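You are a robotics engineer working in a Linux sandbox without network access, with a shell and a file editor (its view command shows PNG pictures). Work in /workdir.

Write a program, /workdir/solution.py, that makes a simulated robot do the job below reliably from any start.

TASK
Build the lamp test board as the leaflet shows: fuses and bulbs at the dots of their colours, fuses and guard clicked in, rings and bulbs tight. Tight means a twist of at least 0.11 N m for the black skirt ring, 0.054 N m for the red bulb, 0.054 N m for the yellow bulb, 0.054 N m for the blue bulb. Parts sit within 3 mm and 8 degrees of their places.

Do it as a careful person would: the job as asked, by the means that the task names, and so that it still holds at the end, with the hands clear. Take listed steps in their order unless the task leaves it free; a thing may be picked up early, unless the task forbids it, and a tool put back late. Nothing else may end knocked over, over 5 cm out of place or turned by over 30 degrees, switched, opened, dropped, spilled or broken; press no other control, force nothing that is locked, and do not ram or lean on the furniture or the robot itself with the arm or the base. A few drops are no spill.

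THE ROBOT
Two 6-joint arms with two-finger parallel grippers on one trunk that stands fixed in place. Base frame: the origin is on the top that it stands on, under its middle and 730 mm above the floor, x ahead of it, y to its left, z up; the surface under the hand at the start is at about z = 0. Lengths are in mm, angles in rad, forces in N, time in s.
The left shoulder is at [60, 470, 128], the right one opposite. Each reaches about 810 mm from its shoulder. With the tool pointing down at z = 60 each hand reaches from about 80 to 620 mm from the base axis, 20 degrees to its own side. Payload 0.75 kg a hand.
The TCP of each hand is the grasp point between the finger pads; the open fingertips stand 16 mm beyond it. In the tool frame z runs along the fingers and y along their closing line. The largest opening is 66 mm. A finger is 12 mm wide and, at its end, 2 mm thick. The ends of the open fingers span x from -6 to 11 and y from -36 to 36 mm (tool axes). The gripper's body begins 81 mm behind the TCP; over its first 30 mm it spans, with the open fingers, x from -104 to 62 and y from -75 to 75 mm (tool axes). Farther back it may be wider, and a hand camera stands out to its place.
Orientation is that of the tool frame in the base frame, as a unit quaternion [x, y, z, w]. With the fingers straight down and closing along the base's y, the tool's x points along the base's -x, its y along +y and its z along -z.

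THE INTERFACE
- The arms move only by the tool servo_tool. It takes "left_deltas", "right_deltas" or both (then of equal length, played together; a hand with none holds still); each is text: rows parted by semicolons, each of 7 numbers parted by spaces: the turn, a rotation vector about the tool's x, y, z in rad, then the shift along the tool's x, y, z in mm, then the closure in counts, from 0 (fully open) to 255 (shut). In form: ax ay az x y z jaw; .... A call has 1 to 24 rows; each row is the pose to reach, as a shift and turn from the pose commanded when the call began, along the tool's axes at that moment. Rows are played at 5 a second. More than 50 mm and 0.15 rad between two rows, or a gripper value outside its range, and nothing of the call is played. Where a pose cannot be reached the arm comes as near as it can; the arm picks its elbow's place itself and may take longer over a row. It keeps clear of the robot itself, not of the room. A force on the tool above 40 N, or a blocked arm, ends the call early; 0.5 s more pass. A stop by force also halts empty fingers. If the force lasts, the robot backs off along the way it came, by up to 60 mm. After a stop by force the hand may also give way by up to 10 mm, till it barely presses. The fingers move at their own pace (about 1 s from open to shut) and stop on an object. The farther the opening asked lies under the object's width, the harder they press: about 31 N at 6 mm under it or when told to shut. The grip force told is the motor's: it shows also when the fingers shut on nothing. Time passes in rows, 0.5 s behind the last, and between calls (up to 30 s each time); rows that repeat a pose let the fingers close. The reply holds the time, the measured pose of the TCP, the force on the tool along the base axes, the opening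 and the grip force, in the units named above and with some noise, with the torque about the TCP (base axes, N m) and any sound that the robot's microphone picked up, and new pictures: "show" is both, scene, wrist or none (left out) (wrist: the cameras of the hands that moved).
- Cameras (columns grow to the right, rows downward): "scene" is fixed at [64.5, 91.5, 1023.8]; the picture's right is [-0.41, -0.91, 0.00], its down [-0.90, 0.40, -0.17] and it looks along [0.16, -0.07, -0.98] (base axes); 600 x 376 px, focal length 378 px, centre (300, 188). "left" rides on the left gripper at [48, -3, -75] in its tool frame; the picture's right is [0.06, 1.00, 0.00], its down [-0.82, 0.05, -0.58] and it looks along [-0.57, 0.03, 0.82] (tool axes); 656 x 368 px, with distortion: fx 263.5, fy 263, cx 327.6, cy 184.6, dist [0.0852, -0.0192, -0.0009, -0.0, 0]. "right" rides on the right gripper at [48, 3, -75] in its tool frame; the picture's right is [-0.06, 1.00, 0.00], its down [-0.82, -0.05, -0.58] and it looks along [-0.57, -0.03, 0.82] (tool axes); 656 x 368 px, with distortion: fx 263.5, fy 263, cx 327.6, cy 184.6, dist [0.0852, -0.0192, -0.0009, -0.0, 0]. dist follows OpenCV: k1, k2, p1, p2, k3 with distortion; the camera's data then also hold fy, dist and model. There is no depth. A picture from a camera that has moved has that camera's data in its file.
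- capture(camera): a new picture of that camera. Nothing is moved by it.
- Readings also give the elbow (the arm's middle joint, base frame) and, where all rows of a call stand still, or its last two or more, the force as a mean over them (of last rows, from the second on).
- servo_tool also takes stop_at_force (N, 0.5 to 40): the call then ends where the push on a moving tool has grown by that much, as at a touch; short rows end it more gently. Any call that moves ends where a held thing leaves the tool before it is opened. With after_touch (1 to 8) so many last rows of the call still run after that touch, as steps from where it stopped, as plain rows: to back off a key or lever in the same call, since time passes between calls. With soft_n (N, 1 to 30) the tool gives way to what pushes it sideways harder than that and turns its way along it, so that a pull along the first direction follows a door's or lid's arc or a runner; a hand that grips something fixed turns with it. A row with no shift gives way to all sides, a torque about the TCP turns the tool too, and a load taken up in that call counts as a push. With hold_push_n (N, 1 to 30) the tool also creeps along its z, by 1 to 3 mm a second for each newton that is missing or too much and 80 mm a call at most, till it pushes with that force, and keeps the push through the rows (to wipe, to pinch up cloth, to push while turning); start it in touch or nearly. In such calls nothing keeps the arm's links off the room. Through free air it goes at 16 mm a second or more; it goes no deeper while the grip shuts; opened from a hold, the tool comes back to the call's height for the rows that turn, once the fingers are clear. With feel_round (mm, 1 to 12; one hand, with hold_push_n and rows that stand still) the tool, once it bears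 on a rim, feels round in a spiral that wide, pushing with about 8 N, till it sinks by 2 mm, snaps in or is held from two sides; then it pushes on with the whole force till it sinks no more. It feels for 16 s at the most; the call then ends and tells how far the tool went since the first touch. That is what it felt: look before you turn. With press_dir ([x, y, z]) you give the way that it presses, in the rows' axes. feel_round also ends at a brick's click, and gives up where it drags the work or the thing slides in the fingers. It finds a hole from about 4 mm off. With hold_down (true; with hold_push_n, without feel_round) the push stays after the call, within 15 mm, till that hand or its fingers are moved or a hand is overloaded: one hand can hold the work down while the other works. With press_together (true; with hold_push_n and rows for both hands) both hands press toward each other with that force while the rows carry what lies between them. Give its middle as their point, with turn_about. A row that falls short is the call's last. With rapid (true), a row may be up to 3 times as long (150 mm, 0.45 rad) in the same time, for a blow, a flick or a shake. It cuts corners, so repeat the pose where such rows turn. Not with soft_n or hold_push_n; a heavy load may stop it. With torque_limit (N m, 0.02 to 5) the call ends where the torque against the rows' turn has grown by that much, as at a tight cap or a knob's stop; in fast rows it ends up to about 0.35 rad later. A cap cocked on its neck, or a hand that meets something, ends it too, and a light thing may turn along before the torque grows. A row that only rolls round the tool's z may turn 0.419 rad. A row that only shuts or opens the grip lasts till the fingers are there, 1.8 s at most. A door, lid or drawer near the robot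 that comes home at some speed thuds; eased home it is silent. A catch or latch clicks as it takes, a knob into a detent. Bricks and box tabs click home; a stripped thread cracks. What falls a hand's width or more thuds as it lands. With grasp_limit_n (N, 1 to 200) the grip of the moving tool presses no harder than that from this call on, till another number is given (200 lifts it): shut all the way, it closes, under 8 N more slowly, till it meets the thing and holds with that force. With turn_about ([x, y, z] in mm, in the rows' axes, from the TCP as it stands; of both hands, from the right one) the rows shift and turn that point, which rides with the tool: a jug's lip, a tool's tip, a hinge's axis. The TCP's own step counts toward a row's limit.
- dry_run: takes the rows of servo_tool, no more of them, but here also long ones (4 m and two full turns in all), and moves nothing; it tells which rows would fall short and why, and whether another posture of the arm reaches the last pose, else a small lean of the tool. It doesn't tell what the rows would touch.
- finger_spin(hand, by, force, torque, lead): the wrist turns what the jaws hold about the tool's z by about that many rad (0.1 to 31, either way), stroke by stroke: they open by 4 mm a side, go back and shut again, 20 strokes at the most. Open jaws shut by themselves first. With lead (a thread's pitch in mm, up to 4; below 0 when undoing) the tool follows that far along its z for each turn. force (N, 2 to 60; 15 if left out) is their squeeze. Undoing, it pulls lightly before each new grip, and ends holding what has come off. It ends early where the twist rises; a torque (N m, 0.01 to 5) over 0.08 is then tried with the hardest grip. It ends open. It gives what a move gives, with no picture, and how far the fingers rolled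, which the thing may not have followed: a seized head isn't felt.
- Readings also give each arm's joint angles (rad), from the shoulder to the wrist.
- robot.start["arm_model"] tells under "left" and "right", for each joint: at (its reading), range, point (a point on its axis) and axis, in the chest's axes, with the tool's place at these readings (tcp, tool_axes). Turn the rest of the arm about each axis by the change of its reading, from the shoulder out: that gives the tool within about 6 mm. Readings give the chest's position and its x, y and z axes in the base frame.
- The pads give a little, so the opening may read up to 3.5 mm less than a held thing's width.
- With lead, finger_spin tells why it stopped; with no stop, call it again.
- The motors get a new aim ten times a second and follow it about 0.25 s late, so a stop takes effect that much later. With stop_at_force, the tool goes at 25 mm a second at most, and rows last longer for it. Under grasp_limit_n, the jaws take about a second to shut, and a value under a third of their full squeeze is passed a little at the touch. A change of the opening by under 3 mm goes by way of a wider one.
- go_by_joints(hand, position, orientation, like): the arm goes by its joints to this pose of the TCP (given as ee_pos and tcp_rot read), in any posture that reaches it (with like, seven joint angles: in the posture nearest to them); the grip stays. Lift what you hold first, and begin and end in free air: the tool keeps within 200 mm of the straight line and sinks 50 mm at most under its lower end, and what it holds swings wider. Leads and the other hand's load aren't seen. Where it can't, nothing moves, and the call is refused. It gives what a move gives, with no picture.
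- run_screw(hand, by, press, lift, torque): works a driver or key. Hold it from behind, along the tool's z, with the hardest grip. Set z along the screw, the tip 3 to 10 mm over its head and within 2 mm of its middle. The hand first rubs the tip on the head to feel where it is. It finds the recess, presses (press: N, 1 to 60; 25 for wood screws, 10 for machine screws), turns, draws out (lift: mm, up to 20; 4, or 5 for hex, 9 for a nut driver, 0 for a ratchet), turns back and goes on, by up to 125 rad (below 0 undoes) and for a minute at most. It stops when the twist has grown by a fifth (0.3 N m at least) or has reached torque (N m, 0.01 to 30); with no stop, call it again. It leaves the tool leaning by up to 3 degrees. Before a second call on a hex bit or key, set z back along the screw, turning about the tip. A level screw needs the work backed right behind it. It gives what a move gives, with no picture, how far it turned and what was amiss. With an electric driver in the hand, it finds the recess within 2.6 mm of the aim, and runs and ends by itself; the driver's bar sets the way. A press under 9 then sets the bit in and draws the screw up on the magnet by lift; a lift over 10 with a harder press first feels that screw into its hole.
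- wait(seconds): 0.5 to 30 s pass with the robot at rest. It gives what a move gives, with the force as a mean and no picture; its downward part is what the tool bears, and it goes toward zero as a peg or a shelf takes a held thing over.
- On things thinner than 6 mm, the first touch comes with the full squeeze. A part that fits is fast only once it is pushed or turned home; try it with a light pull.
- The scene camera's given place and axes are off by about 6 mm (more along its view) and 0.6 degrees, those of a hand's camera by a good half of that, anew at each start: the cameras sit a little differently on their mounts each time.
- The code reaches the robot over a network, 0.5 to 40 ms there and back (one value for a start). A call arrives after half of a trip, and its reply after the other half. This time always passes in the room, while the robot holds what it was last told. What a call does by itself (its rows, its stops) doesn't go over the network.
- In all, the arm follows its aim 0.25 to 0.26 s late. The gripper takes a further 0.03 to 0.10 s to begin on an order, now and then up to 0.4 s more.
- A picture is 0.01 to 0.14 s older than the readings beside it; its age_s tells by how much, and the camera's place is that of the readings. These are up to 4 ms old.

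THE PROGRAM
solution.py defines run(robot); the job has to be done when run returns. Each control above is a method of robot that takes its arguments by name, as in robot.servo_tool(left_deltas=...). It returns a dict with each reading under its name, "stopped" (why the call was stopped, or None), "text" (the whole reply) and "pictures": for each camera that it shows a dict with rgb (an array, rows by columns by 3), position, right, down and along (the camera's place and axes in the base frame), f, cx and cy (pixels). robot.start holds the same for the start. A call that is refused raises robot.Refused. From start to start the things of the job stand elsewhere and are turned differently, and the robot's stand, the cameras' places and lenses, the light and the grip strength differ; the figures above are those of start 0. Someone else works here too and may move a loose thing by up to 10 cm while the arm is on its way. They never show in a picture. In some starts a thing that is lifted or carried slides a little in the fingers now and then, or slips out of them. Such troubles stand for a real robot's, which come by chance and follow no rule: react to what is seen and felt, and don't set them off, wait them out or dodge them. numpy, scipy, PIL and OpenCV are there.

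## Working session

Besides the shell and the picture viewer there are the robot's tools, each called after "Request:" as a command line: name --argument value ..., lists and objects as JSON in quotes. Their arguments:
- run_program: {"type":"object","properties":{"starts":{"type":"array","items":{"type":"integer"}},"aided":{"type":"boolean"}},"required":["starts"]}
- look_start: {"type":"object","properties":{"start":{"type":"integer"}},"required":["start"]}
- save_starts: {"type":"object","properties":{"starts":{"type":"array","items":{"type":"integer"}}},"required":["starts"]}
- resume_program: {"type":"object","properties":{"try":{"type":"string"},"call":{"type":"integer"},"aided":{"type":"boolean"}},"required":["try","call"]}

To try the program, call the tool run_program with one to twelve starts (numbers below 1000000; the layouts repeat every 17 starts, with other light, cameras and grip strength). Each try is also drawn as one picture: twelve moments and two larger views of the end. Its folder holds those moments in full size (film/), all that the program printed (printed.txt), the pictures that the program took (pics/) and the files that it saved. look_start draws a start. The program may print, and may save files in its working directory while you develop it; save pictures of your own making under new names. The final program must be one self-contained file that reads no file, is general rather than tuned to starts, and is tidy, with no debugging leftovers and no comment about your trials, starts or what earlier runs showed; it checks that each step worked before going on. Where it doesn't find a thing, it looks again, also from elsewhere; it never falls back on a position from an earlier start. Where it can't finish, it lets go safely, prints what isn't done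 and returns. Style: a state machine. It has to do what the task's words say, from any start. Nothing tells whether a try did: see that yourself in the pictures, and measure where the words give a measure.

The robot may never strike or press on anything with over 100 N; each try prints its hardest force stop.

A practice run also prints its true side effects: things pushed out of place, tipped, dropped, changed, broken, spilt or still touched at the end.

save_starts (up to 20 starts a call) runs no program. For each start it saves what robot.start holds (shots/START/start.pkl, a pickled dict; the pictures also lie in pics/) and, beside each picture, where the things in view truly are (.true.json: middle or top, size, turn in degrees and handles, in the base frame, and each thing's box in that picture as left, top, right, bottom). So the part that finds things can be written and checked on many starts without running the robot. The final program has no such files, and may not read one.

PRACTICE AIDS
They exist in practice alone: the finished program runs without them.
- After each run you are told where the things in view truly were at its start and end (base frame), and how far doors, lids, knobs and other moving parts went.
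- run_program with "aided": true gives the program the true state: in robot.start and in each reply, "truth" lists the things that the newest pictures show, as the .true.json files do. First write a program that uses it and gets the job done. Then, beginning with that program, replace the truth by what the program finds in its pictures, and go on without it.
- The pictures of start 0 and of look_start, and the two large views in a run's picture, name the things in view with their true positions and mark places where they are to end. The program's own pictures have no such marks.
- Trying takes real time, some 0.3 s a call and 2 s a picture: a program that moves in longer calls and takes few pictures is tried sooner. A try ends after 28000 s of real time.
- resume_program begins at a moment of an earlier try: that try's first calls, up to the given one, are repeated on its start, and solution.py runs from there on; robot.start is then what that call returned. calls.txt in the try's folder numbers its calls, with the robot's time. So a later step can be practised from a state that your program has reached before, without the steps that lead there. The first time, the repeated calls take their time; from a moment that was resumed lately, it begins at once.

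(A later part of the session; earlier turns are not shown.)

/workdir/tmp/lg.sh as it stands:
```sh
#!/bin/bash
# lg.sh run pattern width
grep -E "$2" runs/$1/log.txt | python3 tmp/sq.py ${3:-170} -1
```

Request:
run_program --starts '[39,65,75,78,79,81,83,84,85,97,102]' --aided true

```text
start 39: the program ran to its end; ended at 1222 s after 818 calls; force stops 0; side effects: none; picture: runs/025_start39/film.png
truly, at the start (base frame, mm): wooden lamp base middle [316.0, 17.0, 17.0], turned -90.0 degrees; cream holder foot middle [354.0, 219.0, 12.0], turned -149.0 degrees; brass lamp shell middle [115.0, 3.0, 13.0], turned -39.0 degrees; cream holder foot middle [376.0, 352.0, 12.0], turned -86.0 degrees; brass lamp shell middle [204.0, 37.0, 13.0], turned -1.0 degrees; cream holder foot middle [470.0, 307.0, 12.0], turned 73.0 degrees; brass lamp shell middle [343.0, -259.0, 13.0], turned -153.0 degrees; black skirt ring middle [106.0, -139.0, 14.0], turned -122.0 degrees; red bulb middle [442.0, 136.0, 41.0], turned -100.0 degrees; red fuse middle [425.0, -112.0, 14.0], turned -86.0 degrees; black skirt ring middle [234.0, -215.0, 14.0], turned -119.0 degrees; yellow bulb middle [432.0, 77.0, 41.0], turned -100.0 degrees; yellow fuse middle [418.0, -12.0, 14.0], turned -86.0 degrees; black skirt ring middle [463.0, -185.0, 14.0], turned -129.0 degrees; blue bulb middle [453.0, 195.0, 41.0], turned -100.0 degrees; blue fuse middle [421.0, -62.0, 14.0], turned -86.0 degrees
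truly, at the end (base frame, mm): wooden lamp base middle [316.0, 16.0, 17.0], turned -90.0 degrees; cream holder foot middle [340.0, -79.0, 31.0], turned 89.0 degrees; brass lamp shell middle [340.0, 16.0, 40.0], turned -94.0 degrees; cream holder foot middle [339.0, 111.0, 31.0], turned -91.0 degrees; cream holder foot middle [340.0, 16.0, 31.0], turned 89.0 degrees; brass lamp shell middle [340.0, -78.0, 40.0], turned -94.0 degrees; black skirt ring middle [339.0, 111.0, 43.0], turned -92.0 degrees; red bulb middle [340.0, 111.0, 66.0], turned 75.0 degrees; red fuse middle [273.0, 66.0, 31.0], turned -90.0 degrees; black skirt ring middle [340.0, -79.0, 43.0], turned -120.0 degrees; yellow bulb middle [340.0, 16.0, 66.0], turned 64.0 degrees; yellow fuse middle [274.0, 16.0, 31.0], turned -90.0 degrees; black skirt ring middle [340.0, 16.0, 43.0], turned -112.0 degrees; blue bulb middle [340.0, -78.0, 66.0], turned 32.0 degrees; blue fuse middle [274.0, -33.0, 31.0], turned -90.0 degrees; clear fuse guard middle [274.0, 16.0, 30.0], turned -90.0 degrees
The lamp test board is built.

start 65: the program ran to its end; ended at 1154 s after 762 calls; force stops 0; side effects: none; picture: runs/025_start65/film.png
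truly, at the start (base frame, mm): wooden lamp base middle [262.0, 68.0, 17.0], turned -95.0 degrees; cream holder foot middle [252.0, 440.0, 12.0], turned -116.0 degrees; brass lamp shell middle [119.0, 55.0, 13.0], turned -135.0 degrees; cream holder foot middle [293.0, 298.0, 12.0], turned 121.0 degrees; brass lamp shell middle [83.0, -187.0, 13.0], turned -91.0 degrees; cream holder foot middle [51.0, 255.0, 12.0], turned -32.0 degrees; brass lamp shell middle [436.0, -151.0, 13.0], turned -17.0 degrees; black skirt ring middle [190.0, -146.0, 14.0], turned -121.0 degrees; red bulb middle [425.0, 160.0, 41.0], turned -81.0 degrees; red fuse middle [370.0, -75.0, 14.0], turned -90.0 degrees; black skirt ring middle [294.0, -156.0, 14.0], turned 97.0 degrees; yellow bulb middle [434.0, 101.0, 41.0], turned -81.0 degrees; yellow fuse middle [370.0, 25.0, 14.0], turned -90.0 degrees; black skirt ring middle [366.0, -176.0, 14.0], turned -89.0 degrees; blue bulb middle [435.0, 315.0, 37.0], turned 116.0 degrees; blue fuse middle [370.0, -25.0, 14.0], turned -90.0 degrees
truly, at the end (base frame, mm): wooden lamp base middle [262.0, 68.0, 17.0], turned -95.0 degrees; cream holder foot middle [294.0, 160.0, 31.0], turned -95.0 degrees; cream holder foot middle [286.0, 66.0, 31.0], turned 84.0 degrees; brass lamp shell middle [278.0, -28.0, 40.0], turned -99.0 degrees; cream holder foot middle [278.0, -28.0, 31.0], turned 84.0 degrees; black skirt ring middle [294.0, 160.0, 43.0], turned -90.0 degrees; red bulb middle [295.0, 160.0, 66.0], turned 91.0 degrees; red fuse middle [224.0, 122.0, 31.0], turned -95.0 degrees; black skirt ring middle [286.0, 66.0, 43.0], turned 120.0 degrees; yellow bulb middle [286.0, 66.0, 66.0], turned 73.0 degrees; yellow fuse middle [220.0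, 71.0, 31.0], turned -95.0 degrees; black skirt ring middle [278.0, -28.0, 43.0], turned -81.0 degrees; blue bulb middle [278.0, -28.0, 66.0], turned -114.0 degrees; blue fuse middle [216.0, 22.0, 31.0], turned -95.0 degrees; clear fuse guard middle [220.0, 71.0, 30.0], turned -94.0 degrees; grey back box middle [350.0, -510.0, 13.0], turned -90.0 degrees
The lamp test board is built.

start 75: the program ran to its end; ended at 1660 s after 1050 calls; force stops 0; side effects: none; picture: runs/025_start75/film.png
truly, at the start (base frame, mm): wooden lamp base middle [103.0, 227.0, 17.0], turned -70.0 degrees; cream holder foot middle [208.0, -17.0, 12.0], turned 120.0 degrees; brass lamp shell middle [218.0, -240.0, 13.0], turned 133.0 degrees; cream holder foot middle [299.0, 301.0, 12.0], turned -177.0 degrees; brass lamp shell middle [214.0, -126.0, 13.0], turned -40.0 degrees; cream holder foot middle [403.0, 296.0, 12.0], turned 143.0 degrees; brass lamp shell middle [413.0, -318.0, 13.0], turned 158.0 degrees; black skirt ring middle [305.0, -305.0, 14.0], turned -14.0 degrees; red bulb middle [360.0, 87.0, 41.0], turned -71.0 degrees; red fuse middle [278.0, -162.0, 14.0], turned -120.0 degrees; black skirt ring middle [340.0, -232.0, 14.0], turned -102.0 degrees; yellow bulb middle [380.0, 31.0, 41.0], turned -71.0 degrees; yellow fuse middle [340.0, -55.0, 12.0], turned 70.0 degrees; black skirt ring middle [487.0, -281.0, 14.0], turned -2.0 degrees; blue bulb middle [337.0, 208.0, 20.0], turned 12.0 degrees; blue fuse middle [304.0, -119.0, 14.0], turned -120.0 degrees
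truly, at the end (base frame, mm): wooden lamp base middle [213.0, 192.0, 17.0], turned -69.0 degrees; cream holder foot middle [269.0, 112.0, 31.0], turned 110.0 degrees; brass lamp shell middle [202.0, 290.0, 40.0], turned 107.0 degrees; cream holder foot middle [202.0, 289.0, 31.0], turned 111.0 degrees; brass lamp shell middle [235.0, 200.0, 40.0], turned -72.0 degrees; cream holder foot middle [235.0, 200.0, 31.0], turned 110.0 degrees; black skirt ring middle [269.0, 112.0, 43.0], turned 14.0 degrees; red bulb middle [202.0, 290.0, 66.0], turned 156.0 degrees; red fuse middle [156.0, 223.0, 31.0], turned -69.0 degrees; black skirt ring middle [235.0, 200.0, 43.0], turned -53.0 degrees; yellow bulb middle [235.0, 200.0, 66.0], turned 111.0 degrees; yellow fuse middle [174.0, 176.0, 31.0], turned -69.0 degrees; black skirt ring middle [202.0, 289.0, 43.0], turned 62.0 degrees; blue bulb middle [269.0, 112.0, 66.0], turned 101.0 degrees; blue fuse middle [192.0, 130.0, 31.0], turned -69.0 degrees; clear fuse guard middle [173.0, 177.0, 30.0], turned -69.0 degrees
The lamp test board is built.

start 78: the program ran to its end; ended at 1139 s after 757 calls; force stops 0; side effects: none; picture: runs/025_start78/film.png
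truly, at the start (base frame, mm): wooden lamp base middle [289.0, -15.0, 17.0], turned -90.0 degrees; cream holder foot middle [432.0, 267.0, 12.0], turned 18.0 degrees; brass lamp shell middle [170.0, -99.0, 13.0], turned -125.0 degrees; cream holder foot middle [315.0, 196.0, 12.0], turned -44.0 degrees; brass lamp shell middle [470.0, -261.0, 13.0], turned 56.0 degrees; cream holder foot middle [252.0, 315.0, 12.0], turned -117.0 degrees; brass lamp shell middle [489.0, 104.0, 13.0], turned 116.0 degrees; black skirt ring middle [88.0, -211.0, 14.0], turned -116.0 degrees; red bulb middle [421.0, 65.0, 41.0], turned -92.0 degrees; red fuse middle [416.0, -201.0, 14.0], turned -92.0 degrees; black skirt ring middle [288.0, -279.0, 14.0], turned -62.0 degrees; yellow bulb middle [419.0, 5.0, 41.0], turned -92.0 degrees; yellow fuse middle [419.0, -102.0, 14.0], turned -92.0 degrees; black skirt ring middle [395.0, -301.0, 14.0], turned 0.0 degrees; blue bulb middle [423.0, 125.0, 41.0], turned -92.0 degrees; blue fuse middle [417.0, -151.0, 14.0], turned -92.0 degrees
truly, at the end (base frame, mm): wooden lamp base middle [289.0, -15.0, 17.0], turned -90.0 degrees; cream holder foot middle [313.0, -16.0, 31.0], turned -92.0 degrees; cream holder foot middle [313.0, -110.0, 31.0], turned -91.0 degrees; brass lamp shell middle [313.0, -111.0, 40.0], turned 86.0 degrees; cream holder foot middle [314.0, 79.0, 31.0], turned -91.0 degrees; brass lamp shell middle [313.0, 80.0, 40.0], turned 86.0 degrees; black skirt ring middle [314.0, 79.0, 43.0], turned 150.0 degrees; red bulb middle [313.0, 80.0, 66.0], turned 84.0 degrees; red fuse middle [248.0, 35.0, 31.0], turned -90.0 degrees; black skirt ring middle [313.0, -16.0, 43.0], turned -43.0 degrees; yellow bulb middle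 [314.0, -16.0, 66.0], turned 83.0 degrees; yellow fuse middle [247.0, -14.0, 31.0], turned -90.0 degrees; black skirt ring middle [313.0, -110.0, 43.0], turned 29.0 degrees; blue bulb middle [313.0, -111.0, 66.0], turned 39.0 degrees; blue fuse middle [247.0, -65.0, 31.0], turned -90.0 degrees; clear fuse guard middle [247.0, -15.0, 30.0], turned -90.0 degrees
The lamp test board is built.

start 79: the program ran to its end; ended at 1159 s after 751 calls; force stops 0; side effects: none; picture: runs/025_start79/film.png
truly, at the start (base frame, mm): wooden lamp base middle [248.0, -1.0, 17.0], turned -89.0 degrees; cream holder foot middle [397.0, 356.0, 12.0], turned 151.0 degrees; brass lamp shell middle [122.0, -49.0, 13.0], turned 68.0 degrees; cream holder foot middle [262.0, 262.0, 12.0], turned 87.0 degrees; brass lamp shell middle [461.0, -262.0, 13.0], turned -43.0 degrees; cream holder foot middle [207.0, 396.0, 12.0], turned 55.0 degrees; brass lamp shell middle [357.0, -266.0, 13.0], turned -115.0 degrees; black skirt ring middle [31.0, -97.0, 14.0], turned -95.0 degrees; red bulb middle [385.0, 171.0, 41.0], turned -104.0 degrees; red fuse middle [362.0, -119.0, 14.0], turned -87.0 degrees; black skirt ring middle [268.0, -232.0, 14.0], turned 114.0 degrees; yellow bulb middle [370.0, 113.0, 41.0], turned -104.0 degrees; yellow fuse middle [420.0, -42.0, 5.0], turned 107.0 degrees; black skirt ring middle [438.0, -194.0, 14.0], turned -88.0 degrees; blue bulb middle [410.0, 270.0, 37.0], turned 93.0 degrees; blue fuse middle [360.0, -69.0, 14.0], turned -87.0 degrees
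truly, at the end (base frame, mm): wooden lamp base middle [248.0, -1.0, 17.0], turned -89.0 degrees; cream holder foot middle [272.0, -1.0, 31.0], turned 90.0 degrees; cream holder foot middle [274.0, -96.0, 31.0], turned 90.0 degrees; brass lamp shell middle [272.0, 0.0, 40.0], turned -92.0 degrees; cream holder foot middle [270.0, 94.0, 31.0], turned 90.0 degrees; black skirt ring middle [270.0, 94.0, 43.0], turned -126.0 degrees; red bulb middle [270.0, 94.0, 66.0], turned 71.0 degrees; red fuse middle [205.0, 48.0, 31.0], turned -89.0 degrees; black skirt ring middle [274.0, -96.0, 43.0], turned 128.0 degrees; yellow bulb middle [272.0, 0.0, 66.0], turned 61.0 degrees; yellow fuse middle [206.0, -2.0, 31.0], turned 91.0 degrees; black skirt ring middle [272.0, -1.0, 43.0], turned -61.0 degrees; blue bulb middle [274.0, -96.0, 66.0], turned -14.0 degrees; blue fuse middle [207.0, -52.0, 31.0], turned -89.0 degrees; clear fuse guard middle [206.0, -2.0, 30.0], turned -89.0 degrees; grey dimmer module middle [285.0, -380.0, 14.0], turned -90.0 degrees
The lamp test board is built.

start 81: the program ran to its end; ended at 1191 s after 780 calls; force stops 0; side effects: none; picture: runs/025_start81/film.png
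truly, at the start (base frame, mm): wooden lamp base middle [157.0, 62.0, 17.0], turned -96.0 degrees; cream holder foot middle [-2.0, 247.0, 12.0], turned 55.0 degrees; brass lamp shell middle [371.0, -202.0, 13.0], turned -44.0 degrees; cream holder foot middle [346.0, 334.0, 12.0], turned 82.0 degrees; brass lamp shell middle [133.0, -265.0, 13.0], turned -138.0 degrees; cream holder foot middle [204.0, 322.0, 12.0], turned -140.0 degrees; brass lamp shell middle [282.0, -191.0, 13.0], turned 140.0 degrees; black skirt ring middle [65.0, -211.0, 14.0], turned 95.0 degrees; red bulb middle [295.0, 145.0, 41.0], turned -91.0 degrees; red fuse middle [271.0, -113.0, 14.0], turned -88.0 degrees; black skirt ring middle [137.0, -197.0, 14.0], turned 75.0 degrees; yellow bulb middle [294.0, 85.0, 41.0], turned -91.0 degrees; yellow fuse middle [289.0, 15.0, 5.0], turned -101.0 degrees; black skirt ring middle [202.0, -245.0, 14.0], turned -88.0 degrees; blue bulb middle [300.0, 249.0, 37.0], turned 81.0 degrees; blue fuse middle [270.0, -63.0, 14.0], turned -88.0 degrees
truly, at the end (base frame, mm): wooden lamp base middle [158.0, 64.0, 17.0], turned -96.0 degrees; cream holder foot middle [172.0, -34.0, 31.0], turned -97.0 degrees; cream holder foot middle [191.0, 156.0, 31.0], turned 83.0 degrees; cream holder foot middle [181.0, 62.0, 31.0], turned -97.0 degrees; black skirt ring middle [181.0, 62.0, 43.0], turned 73.0 degrees; red bulb middle [191.0, 157.0, 66.0], turned 60.0 degrees; red fuse middle [121.0, 118.0, 32.0], turned -96.0 degrees; black skirt ring middle [191.0, 156.0, 43.0], turned 46.0 degrees; yellow bulb middle [181.0, 62.0, 66.0], turned 80.0 degrees; yellow fuse middle [116.0, 67.0, 31.0], turned -96.0 degrees; black skirt ring middle [172.0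, -34.0, 43.0], turned -82.0 degrees; blue bulb middle [172.0, -34.0, 66.0], turned -141.0 degrees; blue fuse middle [111.0, 18.0, 31.0], turned -96.0 degrees; clear fuse guard middle [116.0, 68.0, 30.0], turned -96.0 degrees; black grid middle [340.0, -450.0, 15.0], turned -90.0 degrees; switch bar leaflet middle [486.0, -560.0, 133.0], turned -90.0 degrees
The lamp test board is built.

start 83: the program ran to its end; ended at 1101 s after 743 calls; force stops 0; side effects: none; picture: runs/025_start83/film.png
truly, at the start (base frame, mm): wooden lamp base middle [252.0, 142.0, 17.0], turned -89.0 degrees; cream holder foot middle [352.0, 373.0, 12.0], turned 110.0 degrees; brass lamp shell middle [80.0, -62.0, 13.0], turned -44.0 degrees; cream holder foot middle [67.0, 244.0, 12.0], turned -165.0 degrees; brass lamp shell middle [127.0, 64.0, 13.0], turned 139.0 degrees; cream holder foot middle [334.0, 499.0, 12.0], turned 162.0 degrees; brass lamp shell middle [473.0, -142.0, 13.0], turned -121.0 degrees; black skirt ring middle [154.0, -140.0, 14.0], turned 178.0 degrees; red bulb middle [432.0, 217.0, 41.0], turned -83.0 degrees; red fuse middle [378.0, -14.0, 14.0], turned -92.0 degrees; black skirt ring middle [253.0, -118.0, 14.0], turned -96.0 degrees; yellow bulb middle [439.0, 157.0, 41.0], turned -83.0 degrees; yellow fuse middle [352.0, 179.0, 5.0], turned 109.0 degrees; black skirt ring middle [329.0, -156.0, 14.0], turned -120.0 degrees; blue bulb middle [424.0, 276.0, 41.0], turned -83.0 degrees; blue fuse middle [379.0, 36.0, 14.0], turned -92.0 degrees
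truly, at the end (base frame, mm): wooden lamp base middle [252.0, 141.0, 17.0], turned -89.0 degrees; cream holder foot middle [276.0, 142.0, 31.0], turned 90.0 degrees; cream holder foot middle [278.0, 47.0, 31.0], turned -91.0 degrees; brass lamp shell middle [275.0, 238.0, 40.0], turned -94.0 degrees; cream holder foot middle [275.0, 237.0, 31.0], turned 89.0 degrees; brass lamp shell middle [278.0, 47.0, 40.0], turned -92.0 degrees; black skirt ring middle [276.0, 142.0, 43.0], turned -168.0 degrees; red bulb middle [275.0, 238.0, 66.0], turned 97.0 degrees; red fuse middle [210.0, 190.0, 31.0], turned -89.0 degrees; black skirt ring middle [275.0, 237.0, 43.0], turned -73.0 degrees; yellow bulb middle [276.0, 142.0, 66.0], turned 64.0 degrees; yellow fuse middle [210.0, 140.0, 31.0], turned 91.0 degrees; black skirt ring middle [278.0, 47.0, 43.0], turned -113.0 degrees; blue bulb middle [278.0, 47.0, 66.0], turned 67.0 degrees; blue fuse middle [211.0, 90.0, 31.0], turned -89.0 degrees; clear fuse guard middle [210.0, 141.0, 30.0], turned -89.0 degrees
The lamp test board is built.

start 84: the program ran to its end; ended at 1097 s after 743 calls; force stops 0; side effects: none; picture: runs/025_start84/film.png
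truly, at the start (base frame, mm): wooden lamp base middle [307.0, 59.0, 17.0], turned -87.0 degrees; cream holder foot middle [436.0, 418.0, 12.0], turned 57.0 degrees; brass lamp shell middle [169.0, 137.0, 13.0], turned -84.0 degrees; cream holder foot middle [500.0, 207.0, 12.0], turned -95.0 degrees; brass lamp shell middle [76.0, -241.0, 13.0], turned 88.0 degrees; cream holder foot middle [323.0, 363.0, 12.0], turned 178.0 degrees; brass lamp shell middle [378.0, -219.0, 13.0], turned 152.0 degrees; black skirt ring middle [222.0, -172.0, 14.0], turned 157.0 degrees; red bulb middle [423.0, 222.0, 41.0], turned -89.0 degrees; red fuse middle [443.0, -41.0, 14.0], turned -85.0 degrees; black skirt ring middle [303.0, -136.0, 14.0], turned -100.0 degrees; yellow bulb middle [424.0, 162.0, 41.0], turned -89.0 degrees; yellow fuse middle [435.0, 59.0, 14.0], turned -85.0 degrees; black skirt ring middle [432.0, -119.0, 14.0], turned -88.0 degrees; blue fuse middle [439.0, 9.0, 14.0], turned -85.0 degrees; clear fuse guard middle [498.0, -34.0, 11.0], turned -94.0 degrees
truly, at the end (base frame, mm): wooden lamp base middle [307.0, 59.0, 17.0], turned -88.0 degrees; cream holder foot middle [327.0, 155.0, 31.0], turned 91.0 degrees; cream holder foot middle [335.0, -35.0, 31.0], turned -89.0 degrees; cream holder foot middle [331.0, 61.0, 31.0], turned 92.0 degrees; black skirt ring middle [335.0, -35.0, 43.0], turned 157.0 degrees; red bulb middle [327.0, 155.0, 66.0], turned 107.0 degrees; red fuse middle [263.0, 107.0, 31.0], turned -88.0 degrees; black skirt ring middle [331.0, 61.0, 43.0], turned -98.0 degrees; yellow bulb middle [331.0, 61.0, 66.0], turned 72.0 degrees; yellow fuse middle [265.0, 57.0, 31.0], turned -88.0 degrees; black skirt ring middle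 [327.0, 155.0, 43.0], turned -29.0 degrees; blue bulb middle [335.0, -35.0, 66.0], turned 61.0 degrees; blue fuse middle [267.0, 7.0, 31.0], turned -88.0 degrees; clear fuse guard middle [265.0, 57.0, 30.0], turned -87.0 degrees; grey back box middle [400.0, -510.0, 13.0], turned -90.0 degrees; grey dimmer module middle [335.0, -330.0, 14.0], turned -90.0 degrees
The lamp test board is built.

start 85: the program ran to its end; ended at 1053 s after 494 calls; force stops 0; side effects: none; picture: runs/025_start85/film.png
truly, at the start (base frame, mm): wooden lamp base middle [242.0, -43.0, 17.0], turned -84.0 degrees; cream holder foot middle [93.0, 14.0, 12.0], turned 65.0 degrees; brass lamp shell middle [175.0, -272.0, 13.0], turned 10.0 degrees; cream holder foot middle [194.0, 200.0, 12.0], turned 99.0 degrees; brass lamp shell middle [252.0, -369.0, 13.0], turned -98.0 degrees; cream holder foot middle [369.0, 265.0, 12.0], turned 67.0 degrees; brass lamp shell middle [511.0, -286.0, 13.0], turned 2.0 degrees; red bulb middle [408.0, 33.0, 41.0], turned -106.0 degrees; red fuse middle [367.0, -224.0, 9.0], turned -162.0 degrees; black skirt ring middle [268.0, -254.0, 14.0], turned -113.0 degrees; yellow bulb middle [391.0, -24.0, 41.0], turned -106.0 degrees; yellow fuse middle [370.0, -116.0, 14.0], turned -88.0 degrees; black skirt ring middle [341.0, -320.0, 14.0], turned 104.0 degrees; blue bulb middle [424.0, 91.0, 41.0], turned -106.0 degrees; blue fuse middle [371.0, -166.0, 14.0], turned -88.0 degrees; clear fuse guard middle [430.0, -157.0, 11.0], turned -84.0 degrees
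truly, at the end (base frame, mm): wooden lamp base middle [242.0, -43.0, 17.0], turned -84.0 degrees; cream holder foot middle [275.0, -135.0, 31.0], turned 96.0 degrees; brass lamp shell middle [175.0, -272.0, 13.0], turned 10.0 degrees; cream holder foot middle [257.0, 55.0, 31.0], turned 96.0 degrees; brass lamp shell middle [252.0, -369.0, 13.0], turned -98.0 degrees; cream holder foot middle [369.0, 265.0, 12.0], turned 67.0 degrees; brass lamp shell middle [511.0, -286.0, 13.0], turned 2.0 degrees; black skirt ring middle [65.0, -196.0, 14.0], turned 43.0 degrees; red bulb middle [408.0, 33.0, 41.0], turned -106.0 degrees; red fuse middle [196.0, 3.0, 31.0], turned -84.0 degrees; black skirt ring middle [268.0, -254.0, 14.0], turned -113.0 degrees; yellow bulb middle [391.0, -24.0, 41.0], turned -106.0 degrees; yellow fuse middle [201.0, -47.0, 31.0], turned -84.0 degrees; black skirt ring middle [341.0, -320.0, 14.0], turned 104.0 degrees; blue bulb middle [424.0, 91.0, 41.0], turned -106.0 degrees; blue fuse middle [206.0, -96.0, 31.0], turned -84.0 degrees
cut off

start 97: the program ran to its end; ended at 1125 s after 727 calls; force stops 0; side effects: none; picture: runs/025_start97/film.png
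truly, at the start (base frame, mm): wooden lamp base middle [243.0, 89.0, 17.0], turned 51.0 degrees; cream holder foot middle [207.0, 310.0, 12.0], turned 79.0 degrees; brass lamp shell middle [162.0, -250.0, 13.0], turned 177.0 degrees; cream holder foot middle [385.0, 349.0, 12.0], turned 76.0 degrees; brass lamp shell middle [521.0, -252.0, 13.0], turned -22.0 degrees; cream holder foot middle [505.0, 302.0, 12.0], turned 59.0 degrees; brass lamp shell middle [436.0, -220.0, 13.0], turned 154.0 degrees; black skirt ring middle [174.0, -169.0, 14.0], turned 8.0 degrees; red bulb middle [466.0, 142.0, 41.0], turned -98.0 degrees; red fuse middle [434.0, -133.0, 14.0], turned -93.0 degrees; black skirt ring middle [276.0, -255.0, 14.0], turned -100.0 degrees; yellow bulb middle [458.0, 82.0, 41.0], turned -98.0 degrees; yellow fuse middle [440.0, -33.0, 14.0], turned -93.0 degrees; black skirt ring middle [339.0, -147.0, 14.0], turned -134.0 degrees; blue bulb middle [475.0, 201.0, 41.0], turned -98.0 degrees; blue fuse middle [437.0, -83.0, 14.0], turned -93.0 degrees
truly, at the end (base frame, mm): wooden lamp base middle [242.0, 88.0, 17.0], turned 51.0 degrees; cream holder foot middle [224.0, 103.0, 31.0], turned 49.0 degrees; cream holder foot middle [284.0, 177.0, 31.0], turned 51.0 degrees; brass lamp shell middle [164.0, 29.0, 40.0], turned 47.0 degrees; cream holder foot middle [164.0, 29.0, 31.0], turned 51.0 degrees; black skirt ring middle [224.0, 103.0, 43.0], turned 10.0 degrees; red bulb middle [164.0, 29.0, 66.0], turned 69.0 degrees; red fuse middle [243.0, 23.0, 31.0], turned -129.0 degrees; black skirt ring middle [164.0, 29.0, 43.0], turned -65.0 degrees; yellow bulb middle [224.0, 103.0, 66.0], turned 56.0 degrees; yellow fuse middle [275.0,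 61.0, 31.0], turned -129.0 degrees; black skirt ring middle [284.0, 177.0, 43.0], turned -85.0 degrees; blue bulb middle [284.0, 178.0, 66.0], turned 88.0 degrees; blue fuse middle [307.0, 101.0, 32.0], turned -129.0 degrees; clear fuse guard middle [275.0, 62.0, 30.0], turned 50.0 degrees; grey dimmer module middle [335.0, -380.0, 14.0], turned -90.0 degrees
The lamp test board is built.

start 102: the program ran to its end; ended at 1267 s after 847 calls; force stops 0; side effects: none; picture: runs/025_start102/film.png
truly, at the start (base frame, mm): wooden lamp base middle [242.0, -43.0, 17.0], turned -84.0 degrees; cream holder foot middle [93.0, 14.0, 12.0], turned 65.0 degrees; brass lamp shell middle [175.0, -272.0, 13.0], turned 10.0 degrees; cream holder foot middle [194.0, 200.0, 12.0], turned 99.0 degrees; brass lamp shell middle [252.0, -369.0, 13.0], turned -98.0 degrees; cream holder foot middle [369.0, 265.0, 12.0], turned 67.0 degrees; brass lamp shell middle [511.0, -286.0, 13.0], turned 2.0 degrees; black skirt ring middle [65.0, -196.0, 14.0], turned 43.0 degrees; red bulb middle [408.0, 33.0, 41.0], turned -106.0 degrees; red fuse middle [367.0, -224.0, 9.0], turned -162.0 degrees; black skirt ring middle [268.0, -254.0, 14.0], turned -113.0 degrees; yellow bulb middle [391.0, -24.0, 41.0], turned -106.0 degrees; yellow fuse middle [370.0, -116.0, 14.0], turned -88.0 degrees; black skirt ring middle [341.0, -320.0, 14.0], turned 104.0 degrees; blue bulb middle [424.0, 91.0, 41.0], turned -106.0 degrees; blue fuse middle [371.0, -166.0, 14.0], turned -88.0 degrees
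truly, at the end (base frame, mm): wooden lamp base middle [242.0, -43.0, 17.0], turned -84.0 degrees; cream holder foot middle [276.0, -134.0, 31.0], turned 95.0 degrees; cream holder foot middle [266.0, -40.0, 31.0], turned 94.0 degrees; cream holder foot middle [256.0, 54.0, 31.0], turned 95.0 degrees; black skirt ring middle [256.0, 54.0, 43.0], turned 17.0 degrees; red bulb middle [256.0, 55.0, 66.0], turned 78.0 degrees; red fuse middle [195.0, 3.0, 31.0], turned -84.0 degrees; black skirt ring middle [266.0, -40.0, 43.0], turned -96.0 degrees; yellow bulb middle [266.0, -41.0, 66.0], turned 76.0 degrees; yellow fuse middle [200.0, -46.0, 31.0], turned -84.0 degrees; black skirt ring middle [276.0, -134.0, 43.0], turned 132.0 degrees; blue bulb middle [275.0, -135.0, 66.0], turned 17.0 degrees; blue fuse middle [205.0, -96.0, 31.0], turned -84.0 degrees; clear fuse guard middle [200.0, -47.0, 30.0], turned -84.0 degrees; grey dimmer module middle [285.0, -480.0, 14.0], turned -90.0 degrees; black pilot module middle [285.0, -420.0, 14.0], turned -90.0 degrees
The lamp test board is built.
```

```bash
cd /workdir && cat tmp/flow.py && python3 tmp/flow.py '025*'
```

```text
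# flow.py run-glob : one line per seat with the states passed
import sys,glob,re
AB=dict(approach='a',grasp='g',carry='c',aim='m',insert='i',press='p',release='r',check='k',reach_round='R',screw='s',tighten='t',check_tight='K',tick_off='',choose='.',search='[SEARCH]',recover='[REC]',find_base='[BASE]',put_back='[BACK]',tamp='[TAMP]')
for d in sorted(glob.glob('runs/'+sys.argv[1])):
    out=d[5:]+': '; name=''; t0=0; cur=''
    for l in open(d+'/log.txt'):
        m=re.match(r'\[(\d+) p(\d+) (\d+)s\] (.*)',l)
        if not m: continue
        n,p,t,x=m.groups()
        if x.startswith('PLAN'): w=x.split(); name=(w[1][0]+w[2] if 'at' not in w[3:4] else w[5][0]+w[2]) if w[1]!='guard' else 'guard'
        if x.startswith('-- '):
            s=x[3:]; cur+=AB.get(s,f'[{s}]')
            if s in('tick_off','take_stock','report'): out+=f"{name}@{n}/{int(t)-t0}s {cur[:int(sys.argv[2]) if len(sys.argv)>2 else 70]} | "; cur=''; t0=int(t); name=''
    print(out+cur[:200])
025_start102: @57/110s [survey][take_stock] | bfuse@112/101s [tow_base].ag[REC][go_on].a[SEARCH].a.agcmiprk | yfuse@134/24s .agcmiprk | rfuse@185/63s .agcmir.agcmiprk | guard@222/47s .agcmiprk | rfoot@250/34s .agcmirk | bfoot@276/38s .agcmirk | yfoot@306/40s .a[SEARCH].agcmirk | bshell@338/40s .agcmirk | yshell@376/43s .agcmirk | rshell@411/43s .agcmirk | bring@473/94s .agcmirkRssstK | yring@533/94s .agcmirkRssstK | rring@600/95s .agcmirkRssstK | ybulb@667/109s .[size_up].agcmirkRsstK | rbulb@738/111s .[size_up].agcmirkRssttK | bbulb@846/177s .[size_up].agcmir.[size_up].agcmirkRsstK | @847/4s .[finish][report] | 
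025_start39: @57/109s [survey][take_stock] | bfuse@81/61s [tow_base].agcmiprk | yfuse@106/28s .agcmiprk | rfuse@156/56s .agcmimiprk[TAMP]k | guard@190/40s .agcmiprk | rfoot@214/30s .agcmirk | yfoot@276/78s .a[SEARCH].agc[REC][SEARCH].agc[REC][SEARCH].agcmirk | bfoot@323/62s .agcmir.agcmirk | rshell@351/39s .agcmirk | bshell@379/35s .agcmirk | yshell@408/37s .agcmirk | bring@471/95s .agcmirkRssstK | yring@531/91s .agcmirkRssstK | rring@589/87s .agcmirkRssstK | rbulb@653/100s .[size_up].agcmirkRsstK | ybulb@722/111s .[size_up].agcmirkRsstK | bbulb@817/159s .[size_up].agcmir.[size_up].agcmirkRsstK | @818/4s .[finish][report] | 
025_start65: @57/112s [survey][take_stock] | yfuse@84/61s [tow_base].agcmiprk | bfuse@117/41s .agcmimiprk | rfuse@147/36s .agcmimiprk | guard@176/34s .agcmiprk | yfoot@205/36s .agcmirk | rfoot@233/33s .agcmirk | bfoot@255/27s .agcmirk | rshell@285/37s .agcmirk | bshell@320/47s .agcmirk | yshell@349/38s .agcmirk | bring@413/96s .agcmirkRssstK | yring@478/100s .agcmirkRssstK | rring@563/127s .agcmir.agcmirkRssstK | rbulb@626/101s .[size_up].agcmirkRsstK | ybulb@694/108s .[size_up].agcmirkRsstK | bbulb@761/116s .[size_up].agcmirkRsstK | @762/4s .[finish][report] | 
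025_start75: @52/102s [survey][take_stock] | yfuse@140/175s [tow_base][BASE][go_on][tow_base][BASE][go_on][tow_base].a[SEARCH].a.a | bfuse@195/75s .agcmimiprk[TAMP][REC][go_on]k | rfuse@252/72s .a.agcmir.agcmiprk | guard@302/70s .agcmir.agcmiprk | yfoot@325/27s .agcmirk | rfoot@350/29s .agcmirk | bfoot@374/28s .agcmirk | rshell@424/70s .agcmir.agcmirk | yshell@452/35s .agcmirk | bshell@516/84s .agcmir.a[SEARCH].a.agcmirk | rring@610/140s .agcmir.agcmirkRssstK | yring@695/125s .agcmir.agcmirkRssstK | bring@762/96s .agcmirkRssstK | rbulb@824/101s .[size_up].agcmirkRsstK | ybulb@880/96s .[size_up].agcmirkRsstK | bbulb@1049/331s .[size_up].agcm[BASE][go_on][BACK]cmir.[size_up].agcm[BASE][go_on][BAC | @1050/4s .[finish][report] | 
025_start78: @57/110s [survey][take_stock] | bfuse@81/61s [tow_base].agcmiprk | yfuse@104/27s .agcmiprk | rfuse@130/31s .agcmiprk | guard@163/41s .agcmiprk | rfoot@187/30s .agcmirk | yfoot@211/32s .agcmirk | bfoot@257/60s .agcmir.agcmirk | bshell@286/34s .agcmirk | yshell@317/35s .agcmirk | rshell@351/42s .a.agcmirk | bring@414/94s .agcmirkRssstK | yring@476/88s .agcmirkRssstK | rring@542/98s .agcmirkRssstK | rbulb@603/100s .[size_up].agcmirkRsstK | ybulb@666/100s .[size_up].agcmirkRsstK | bbulb@756/152s .[size_up].agcmir.[size_up].agcmirkRsstK | @757/4s .[finish][report] | 
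025_start79: @57/110s [survey][take_stock] | bfuse@82/62s [tow_base].agcmiprk | rfuse@121/41s .agcmimimiprk | yfuse@149/32s .agcmiprk | guard@180/34s .agcmiprk | rfoot@206/31s .a.agcmirk | yfoot@231/31s .agcmirk | bfoot@252/26s .agcmirk | rshell@282/33s .agcmirk | yshell@318/43s .a.agcmirk | bshell@352/44s .agcmirk | bring@413/88s .agcmirkRssstK | yring@477/96s .agcmirkRssstK | rring@543/105s .agcmirkRsssttK | rbulb@601/95s .[size_up].agcmirkRsstK | ybulb@658/99s .[size_up].agcmirkRsstK | bbulb@750/185s .[size_up].a[SEARCH].[size_up].agcmirkRsstK | @751/4s .[finish][report] | 
025_start81: @58/116s [survey][take_stock] | bfuse@86/64s [tow_base].agcmimiprk | yfuse@129/51s .agcmiprk | rfuse@152/32s .agcmiprk | guard@183/41s .agcmiprk | rfoot@210/36s .agcmirk | yfoot@236/29s .agcmirk | bfoot@262/38s .agcmirk | bshell@291/40s .agcmirk | yshell@322/38s .agcmirk | rshell@380/79s .a.a.a.a.a.a.a.agcmir.agcmirk | bring@448/104s .agcmirkRssstK | yring@520/104s .agcmirkRssstK | rring@602/127s .a.agcmimirkRssstK | ybulb@661/94s .[size_up].agcmirkRsstK | rbulb@718/91s .[size_up].agcmirkRsstK | bbulb@779/102s .[size_up].agcmirkRsstK | @780/5s .[finish][report] | 
025_start83: @58/114s [survey][take_stock] | yfuse@85/59s [tow_base].agcmiprk | bfuse@125/43s .agcmimimiprk | rfuse@156/34s .agcmiprk | guard@187/33s .agcmiprk | yfoot@209/25s .agcmirk | rfoot@233/29s .agcmirk | bfoot@254/25s .agcmirk | rshell@285/40s .agcmirk | yshell@337/63s .agcmimirk | bshell@365/36s .agcmirk | bring@432/100s .agcmirkRssstK | yring@491/86s .agcmirkRssstK | rring@553/95s .agcmirkRssstK | rbulb@614/99s .[size_up].agcmirkRssttK | bbulb@678/109s .[size_up].agcmirkRsstK | ybulb@742/107s .[size_up].agcmirkRsstK | @743/4s .[finish][report] | 
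025_start84: @57/109s [survey][take_stock] | yfuse@83/59s [tow_base].agcmiprk | bfuse@110/30s .agcmiprk | rfuse@135/33s .agcmiprk | guard@166/35s .agcmiprk | yfoot@189/29s .agcmirk | rfoot@213/29s .agcmirk | bfoot@245/38s .agcmirk | rshell@269/28s .agcmirk | bshell@300/39s .agcmirk | yshell@326/32s .agcmirk | bring@386/86s .agcmirkRssstK | yring@450/95s .agcmirkRssstK | rring@540/129s .agcmir.agcmirkRsssttK | rbulb@600/93s .[size_up].agcmirkRsstK | ybulb@662/103s .[size_up].agcmirkRsstK | bbulb@742/126s .[size_up].agcmirkRsstK | @743/4s .[finish][report] | 
025_start85: @57/110s [survey][take_stock] | bfuse@107/95s [tow_base].ag[REC][go_on].a[SEARCH].a.agcmiprk | yfuse@131/27s .agcmiprk | rfuse@177/56s .agcmir.agcmiprk | guard@212/47s .agcmiprk | bfoot@238/30s .agcmirk | rfoot@323/198s .a[SEARCH].agcmirk | .[SEARCH].[SEARCH].a[SEARCH].[SEARCH].a[SEARCH].
025_start97: @57/110s [survey][take_stock] | rfuse@90/71s [tow_base].agcmimiprk | yfuse@115/29s .agcmiprk | bfuse@147/36s .agcmimiprk | guard@172/30s .agcmiprk | yfoot@194/30s .agcmirk | bfoot@219/28s .agcmirk | rfoot@242/28s .agcmirk | rshell@268/38s .agcmirk | yshell@293/34s .agcmirk | bshell@345/70s .agcmir.agcmirk | rring@405/92s .agcmirkRssstK | yring@465/95s .agcmirkRssstK | bring@548/126s .agcmir.agcmirkRssstK | bbulb@607/98s .[size_up].agcmirkRsstK | rbulb@669/103s .[size_up].agcmirkRssttK | ybulb@726/103s .[size_up].agcmirkRsstK | @727/4s .[finish][report] | 
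```

```bash
cd /workdir && cat tmp/w.sh; grep -E "stock.*foot|seen|PLAN.*foot|-- search" runs/025_start85/log.txt | cut -c1-170 | head -70
```

```text
#!/bin/bash
# w.sh run from to pattern width
tmp/lg.sh $1 "$4" ${5:-160} 2>/dev/null | awk -v a=$2 -v b=$3 '$1>=a && $1<=b' | sed 's/the commanded pose is now the measured one//'
[57 p26 110s] stock cream foot 0.75 (-8,-1,-0;0)
[57 p26 110s] stock cream foot 0.72 (-4,-1,1;1)
[57 p26 110s] stock cream foot 0.61 (-8,-0,-1;1)
[62 p27 148s]   seen 0.90 1.00 [-2.1 -0.3  0.2 -0.  -0.3 -1.2] (-3,3,-0;1)
[72 p28 164s]   seen 0.00 1.00 [-0.7  0.7 -0.  -0.   0.  -0.1] (-4,2,5;1)
[72 p28 164s] -- search
[78 p30 174s]   seen 0.93 0.65 [ 0.9 20.8  1.  -0.  -0.2 20.9] (-3,2,-1;1)
[82 p31 177s]   seen 0.89 1.00 [-0.2 -0.4  1.4 -0.  -0.1 -0. ] (-2,2,0;1)
[111 p34 209s]   seen 0.95 1.00 [-0.8  0.3  2.2 -0.  -0.2 -1.7] (-3,2,-0;1)
[135 p37 236s]   seen 0.85 1.00 [ 1.3  2.4  0.4  0.  -0.   2.3] (-2,2,0;3)
[155 p39 261s]   seen 0.90 1.00 [-0.7  0.9  0.1  0.4 -0.2  0.1] (-4,-1,1;1)
[181 p42 291s]   seen 1.00 0.72 [-0.9  1.4  1.   0.  -0.  -0. ] (-2,3,-1;1)
[212 p47 335s] PLAN cream foot at the blue dot 0.02 right True [  88.9   12.7    1.5   -0.1   -0.4 -114.2] [ 273.3 -133.2   19.     0.     0.   -83.3] [  2.    0.   27.  
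[216 p48 338s]   seen 0.93 1.00 [ 0.  -0.7 -1.5  0.1  0.1  0.1] (-5,-1,-0;1)
[238 p50 365s] PLAN cream foot at the red dot 0.02 left True [ 360.5  264.9   -0.9    0.3    0.4 -112.4] [250.9  55.   19.    0.    0.  -83.3] [   2.     0.    27.    68.
[243 p51 372s]   seen 0.60 1.00 [-2.8 -2.   4.2 -0.2  0.4  0.4] (-9,3,3;1)
[243 p51 372s] -- search
[265 p61 436s] stock cream foot 0.53 (none at [ 585. -199.    1.])
[291 p73 511s] stock cream foot 0.56 (none at [505. -29.   0.])
[298 p76 532s] PLAN cream foot at the red dot 0.00 left True [186.  198.8   0.1  -0.2  -0.3 -80.5] [250.9  55.   19.    0.    0.  -83.3] [   2.     0.    27.    23.5 -178
[303 p77 541s]   seen 0.70 1.00 [-1.9  0.3 -0.1  0.1  0.5  0.2] (-8,1,-0;1)
[323 p79 563s] -- search
[325 p80 568s] stock cream foot 0.50 (3,5,-0;-89)
[329 p82 578s] stock cream foot 0.54 (-9,2,3;1)
[329 p82 578s] stock cream foot 0.50 (none at [515. 168.   3.])
[333 p84 588s] stock cream foot 0.55 (-9,2,2;1)
[337 p86 601s] stock cream foot 0.53 (none at [ 585. -199.    1.])
[363 p98 679s] stock cream foot 0.55 (none at [505. -29.   0.])
[370 p101 701s] -- search
[373 p102 709s] stock cream foot 0.67 (-9,-1,-6;0)
[373 p102 709s] PLAN cream foot at the yellow dot 0.45 left True [ 359.6  263.1   -6.1   -5.5    0.4 -112.6] [263.  -38.2  19.    0.    0.  -83.2] [   2.     0.    27.   
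[377 p103 715s]   seen 0.51 1.00 [  -4.2   -2.     9.3   -6.8    4.2 -179. ] (-9,3,3;1)
[377 p103 715s] -- search
[391 p109 755s] stock cream foot 0.51 (none at [499. 165.  21.])
[399 p113 778s] stock cream foot 0.53 (none at [ 586. -201.    1.])
[411 p118 815s] stock cream foot 0.48 (none at [ 581. -219.    0.])
[432 p128 875s] -- search
[435 p129 883s] stock cream foot 0.68 (-9,-0,1;1)
[435 p129 883s] PLAN cream foot at the yellow dot 0.42 left True [ 360.2  265.2    1.1    3.7    0.6 -111.8] [263.  -38.2  19.    0.    0.  -83.2] [   4.5    0.    26.8  
[439 p130 890s]   seen 0.28 0.99 [-2.7 -1.2  0.5 -0.5 -2.1 -0.1] (-9,3,2;1)
[439 p130 890s] -- search
[470 p144 983s] stock cream foot 0.55 (none at [484.  93.   7.])
[487 p152 1031s] stock cream foot 0.53 (none at [505. -29.   0.])
```

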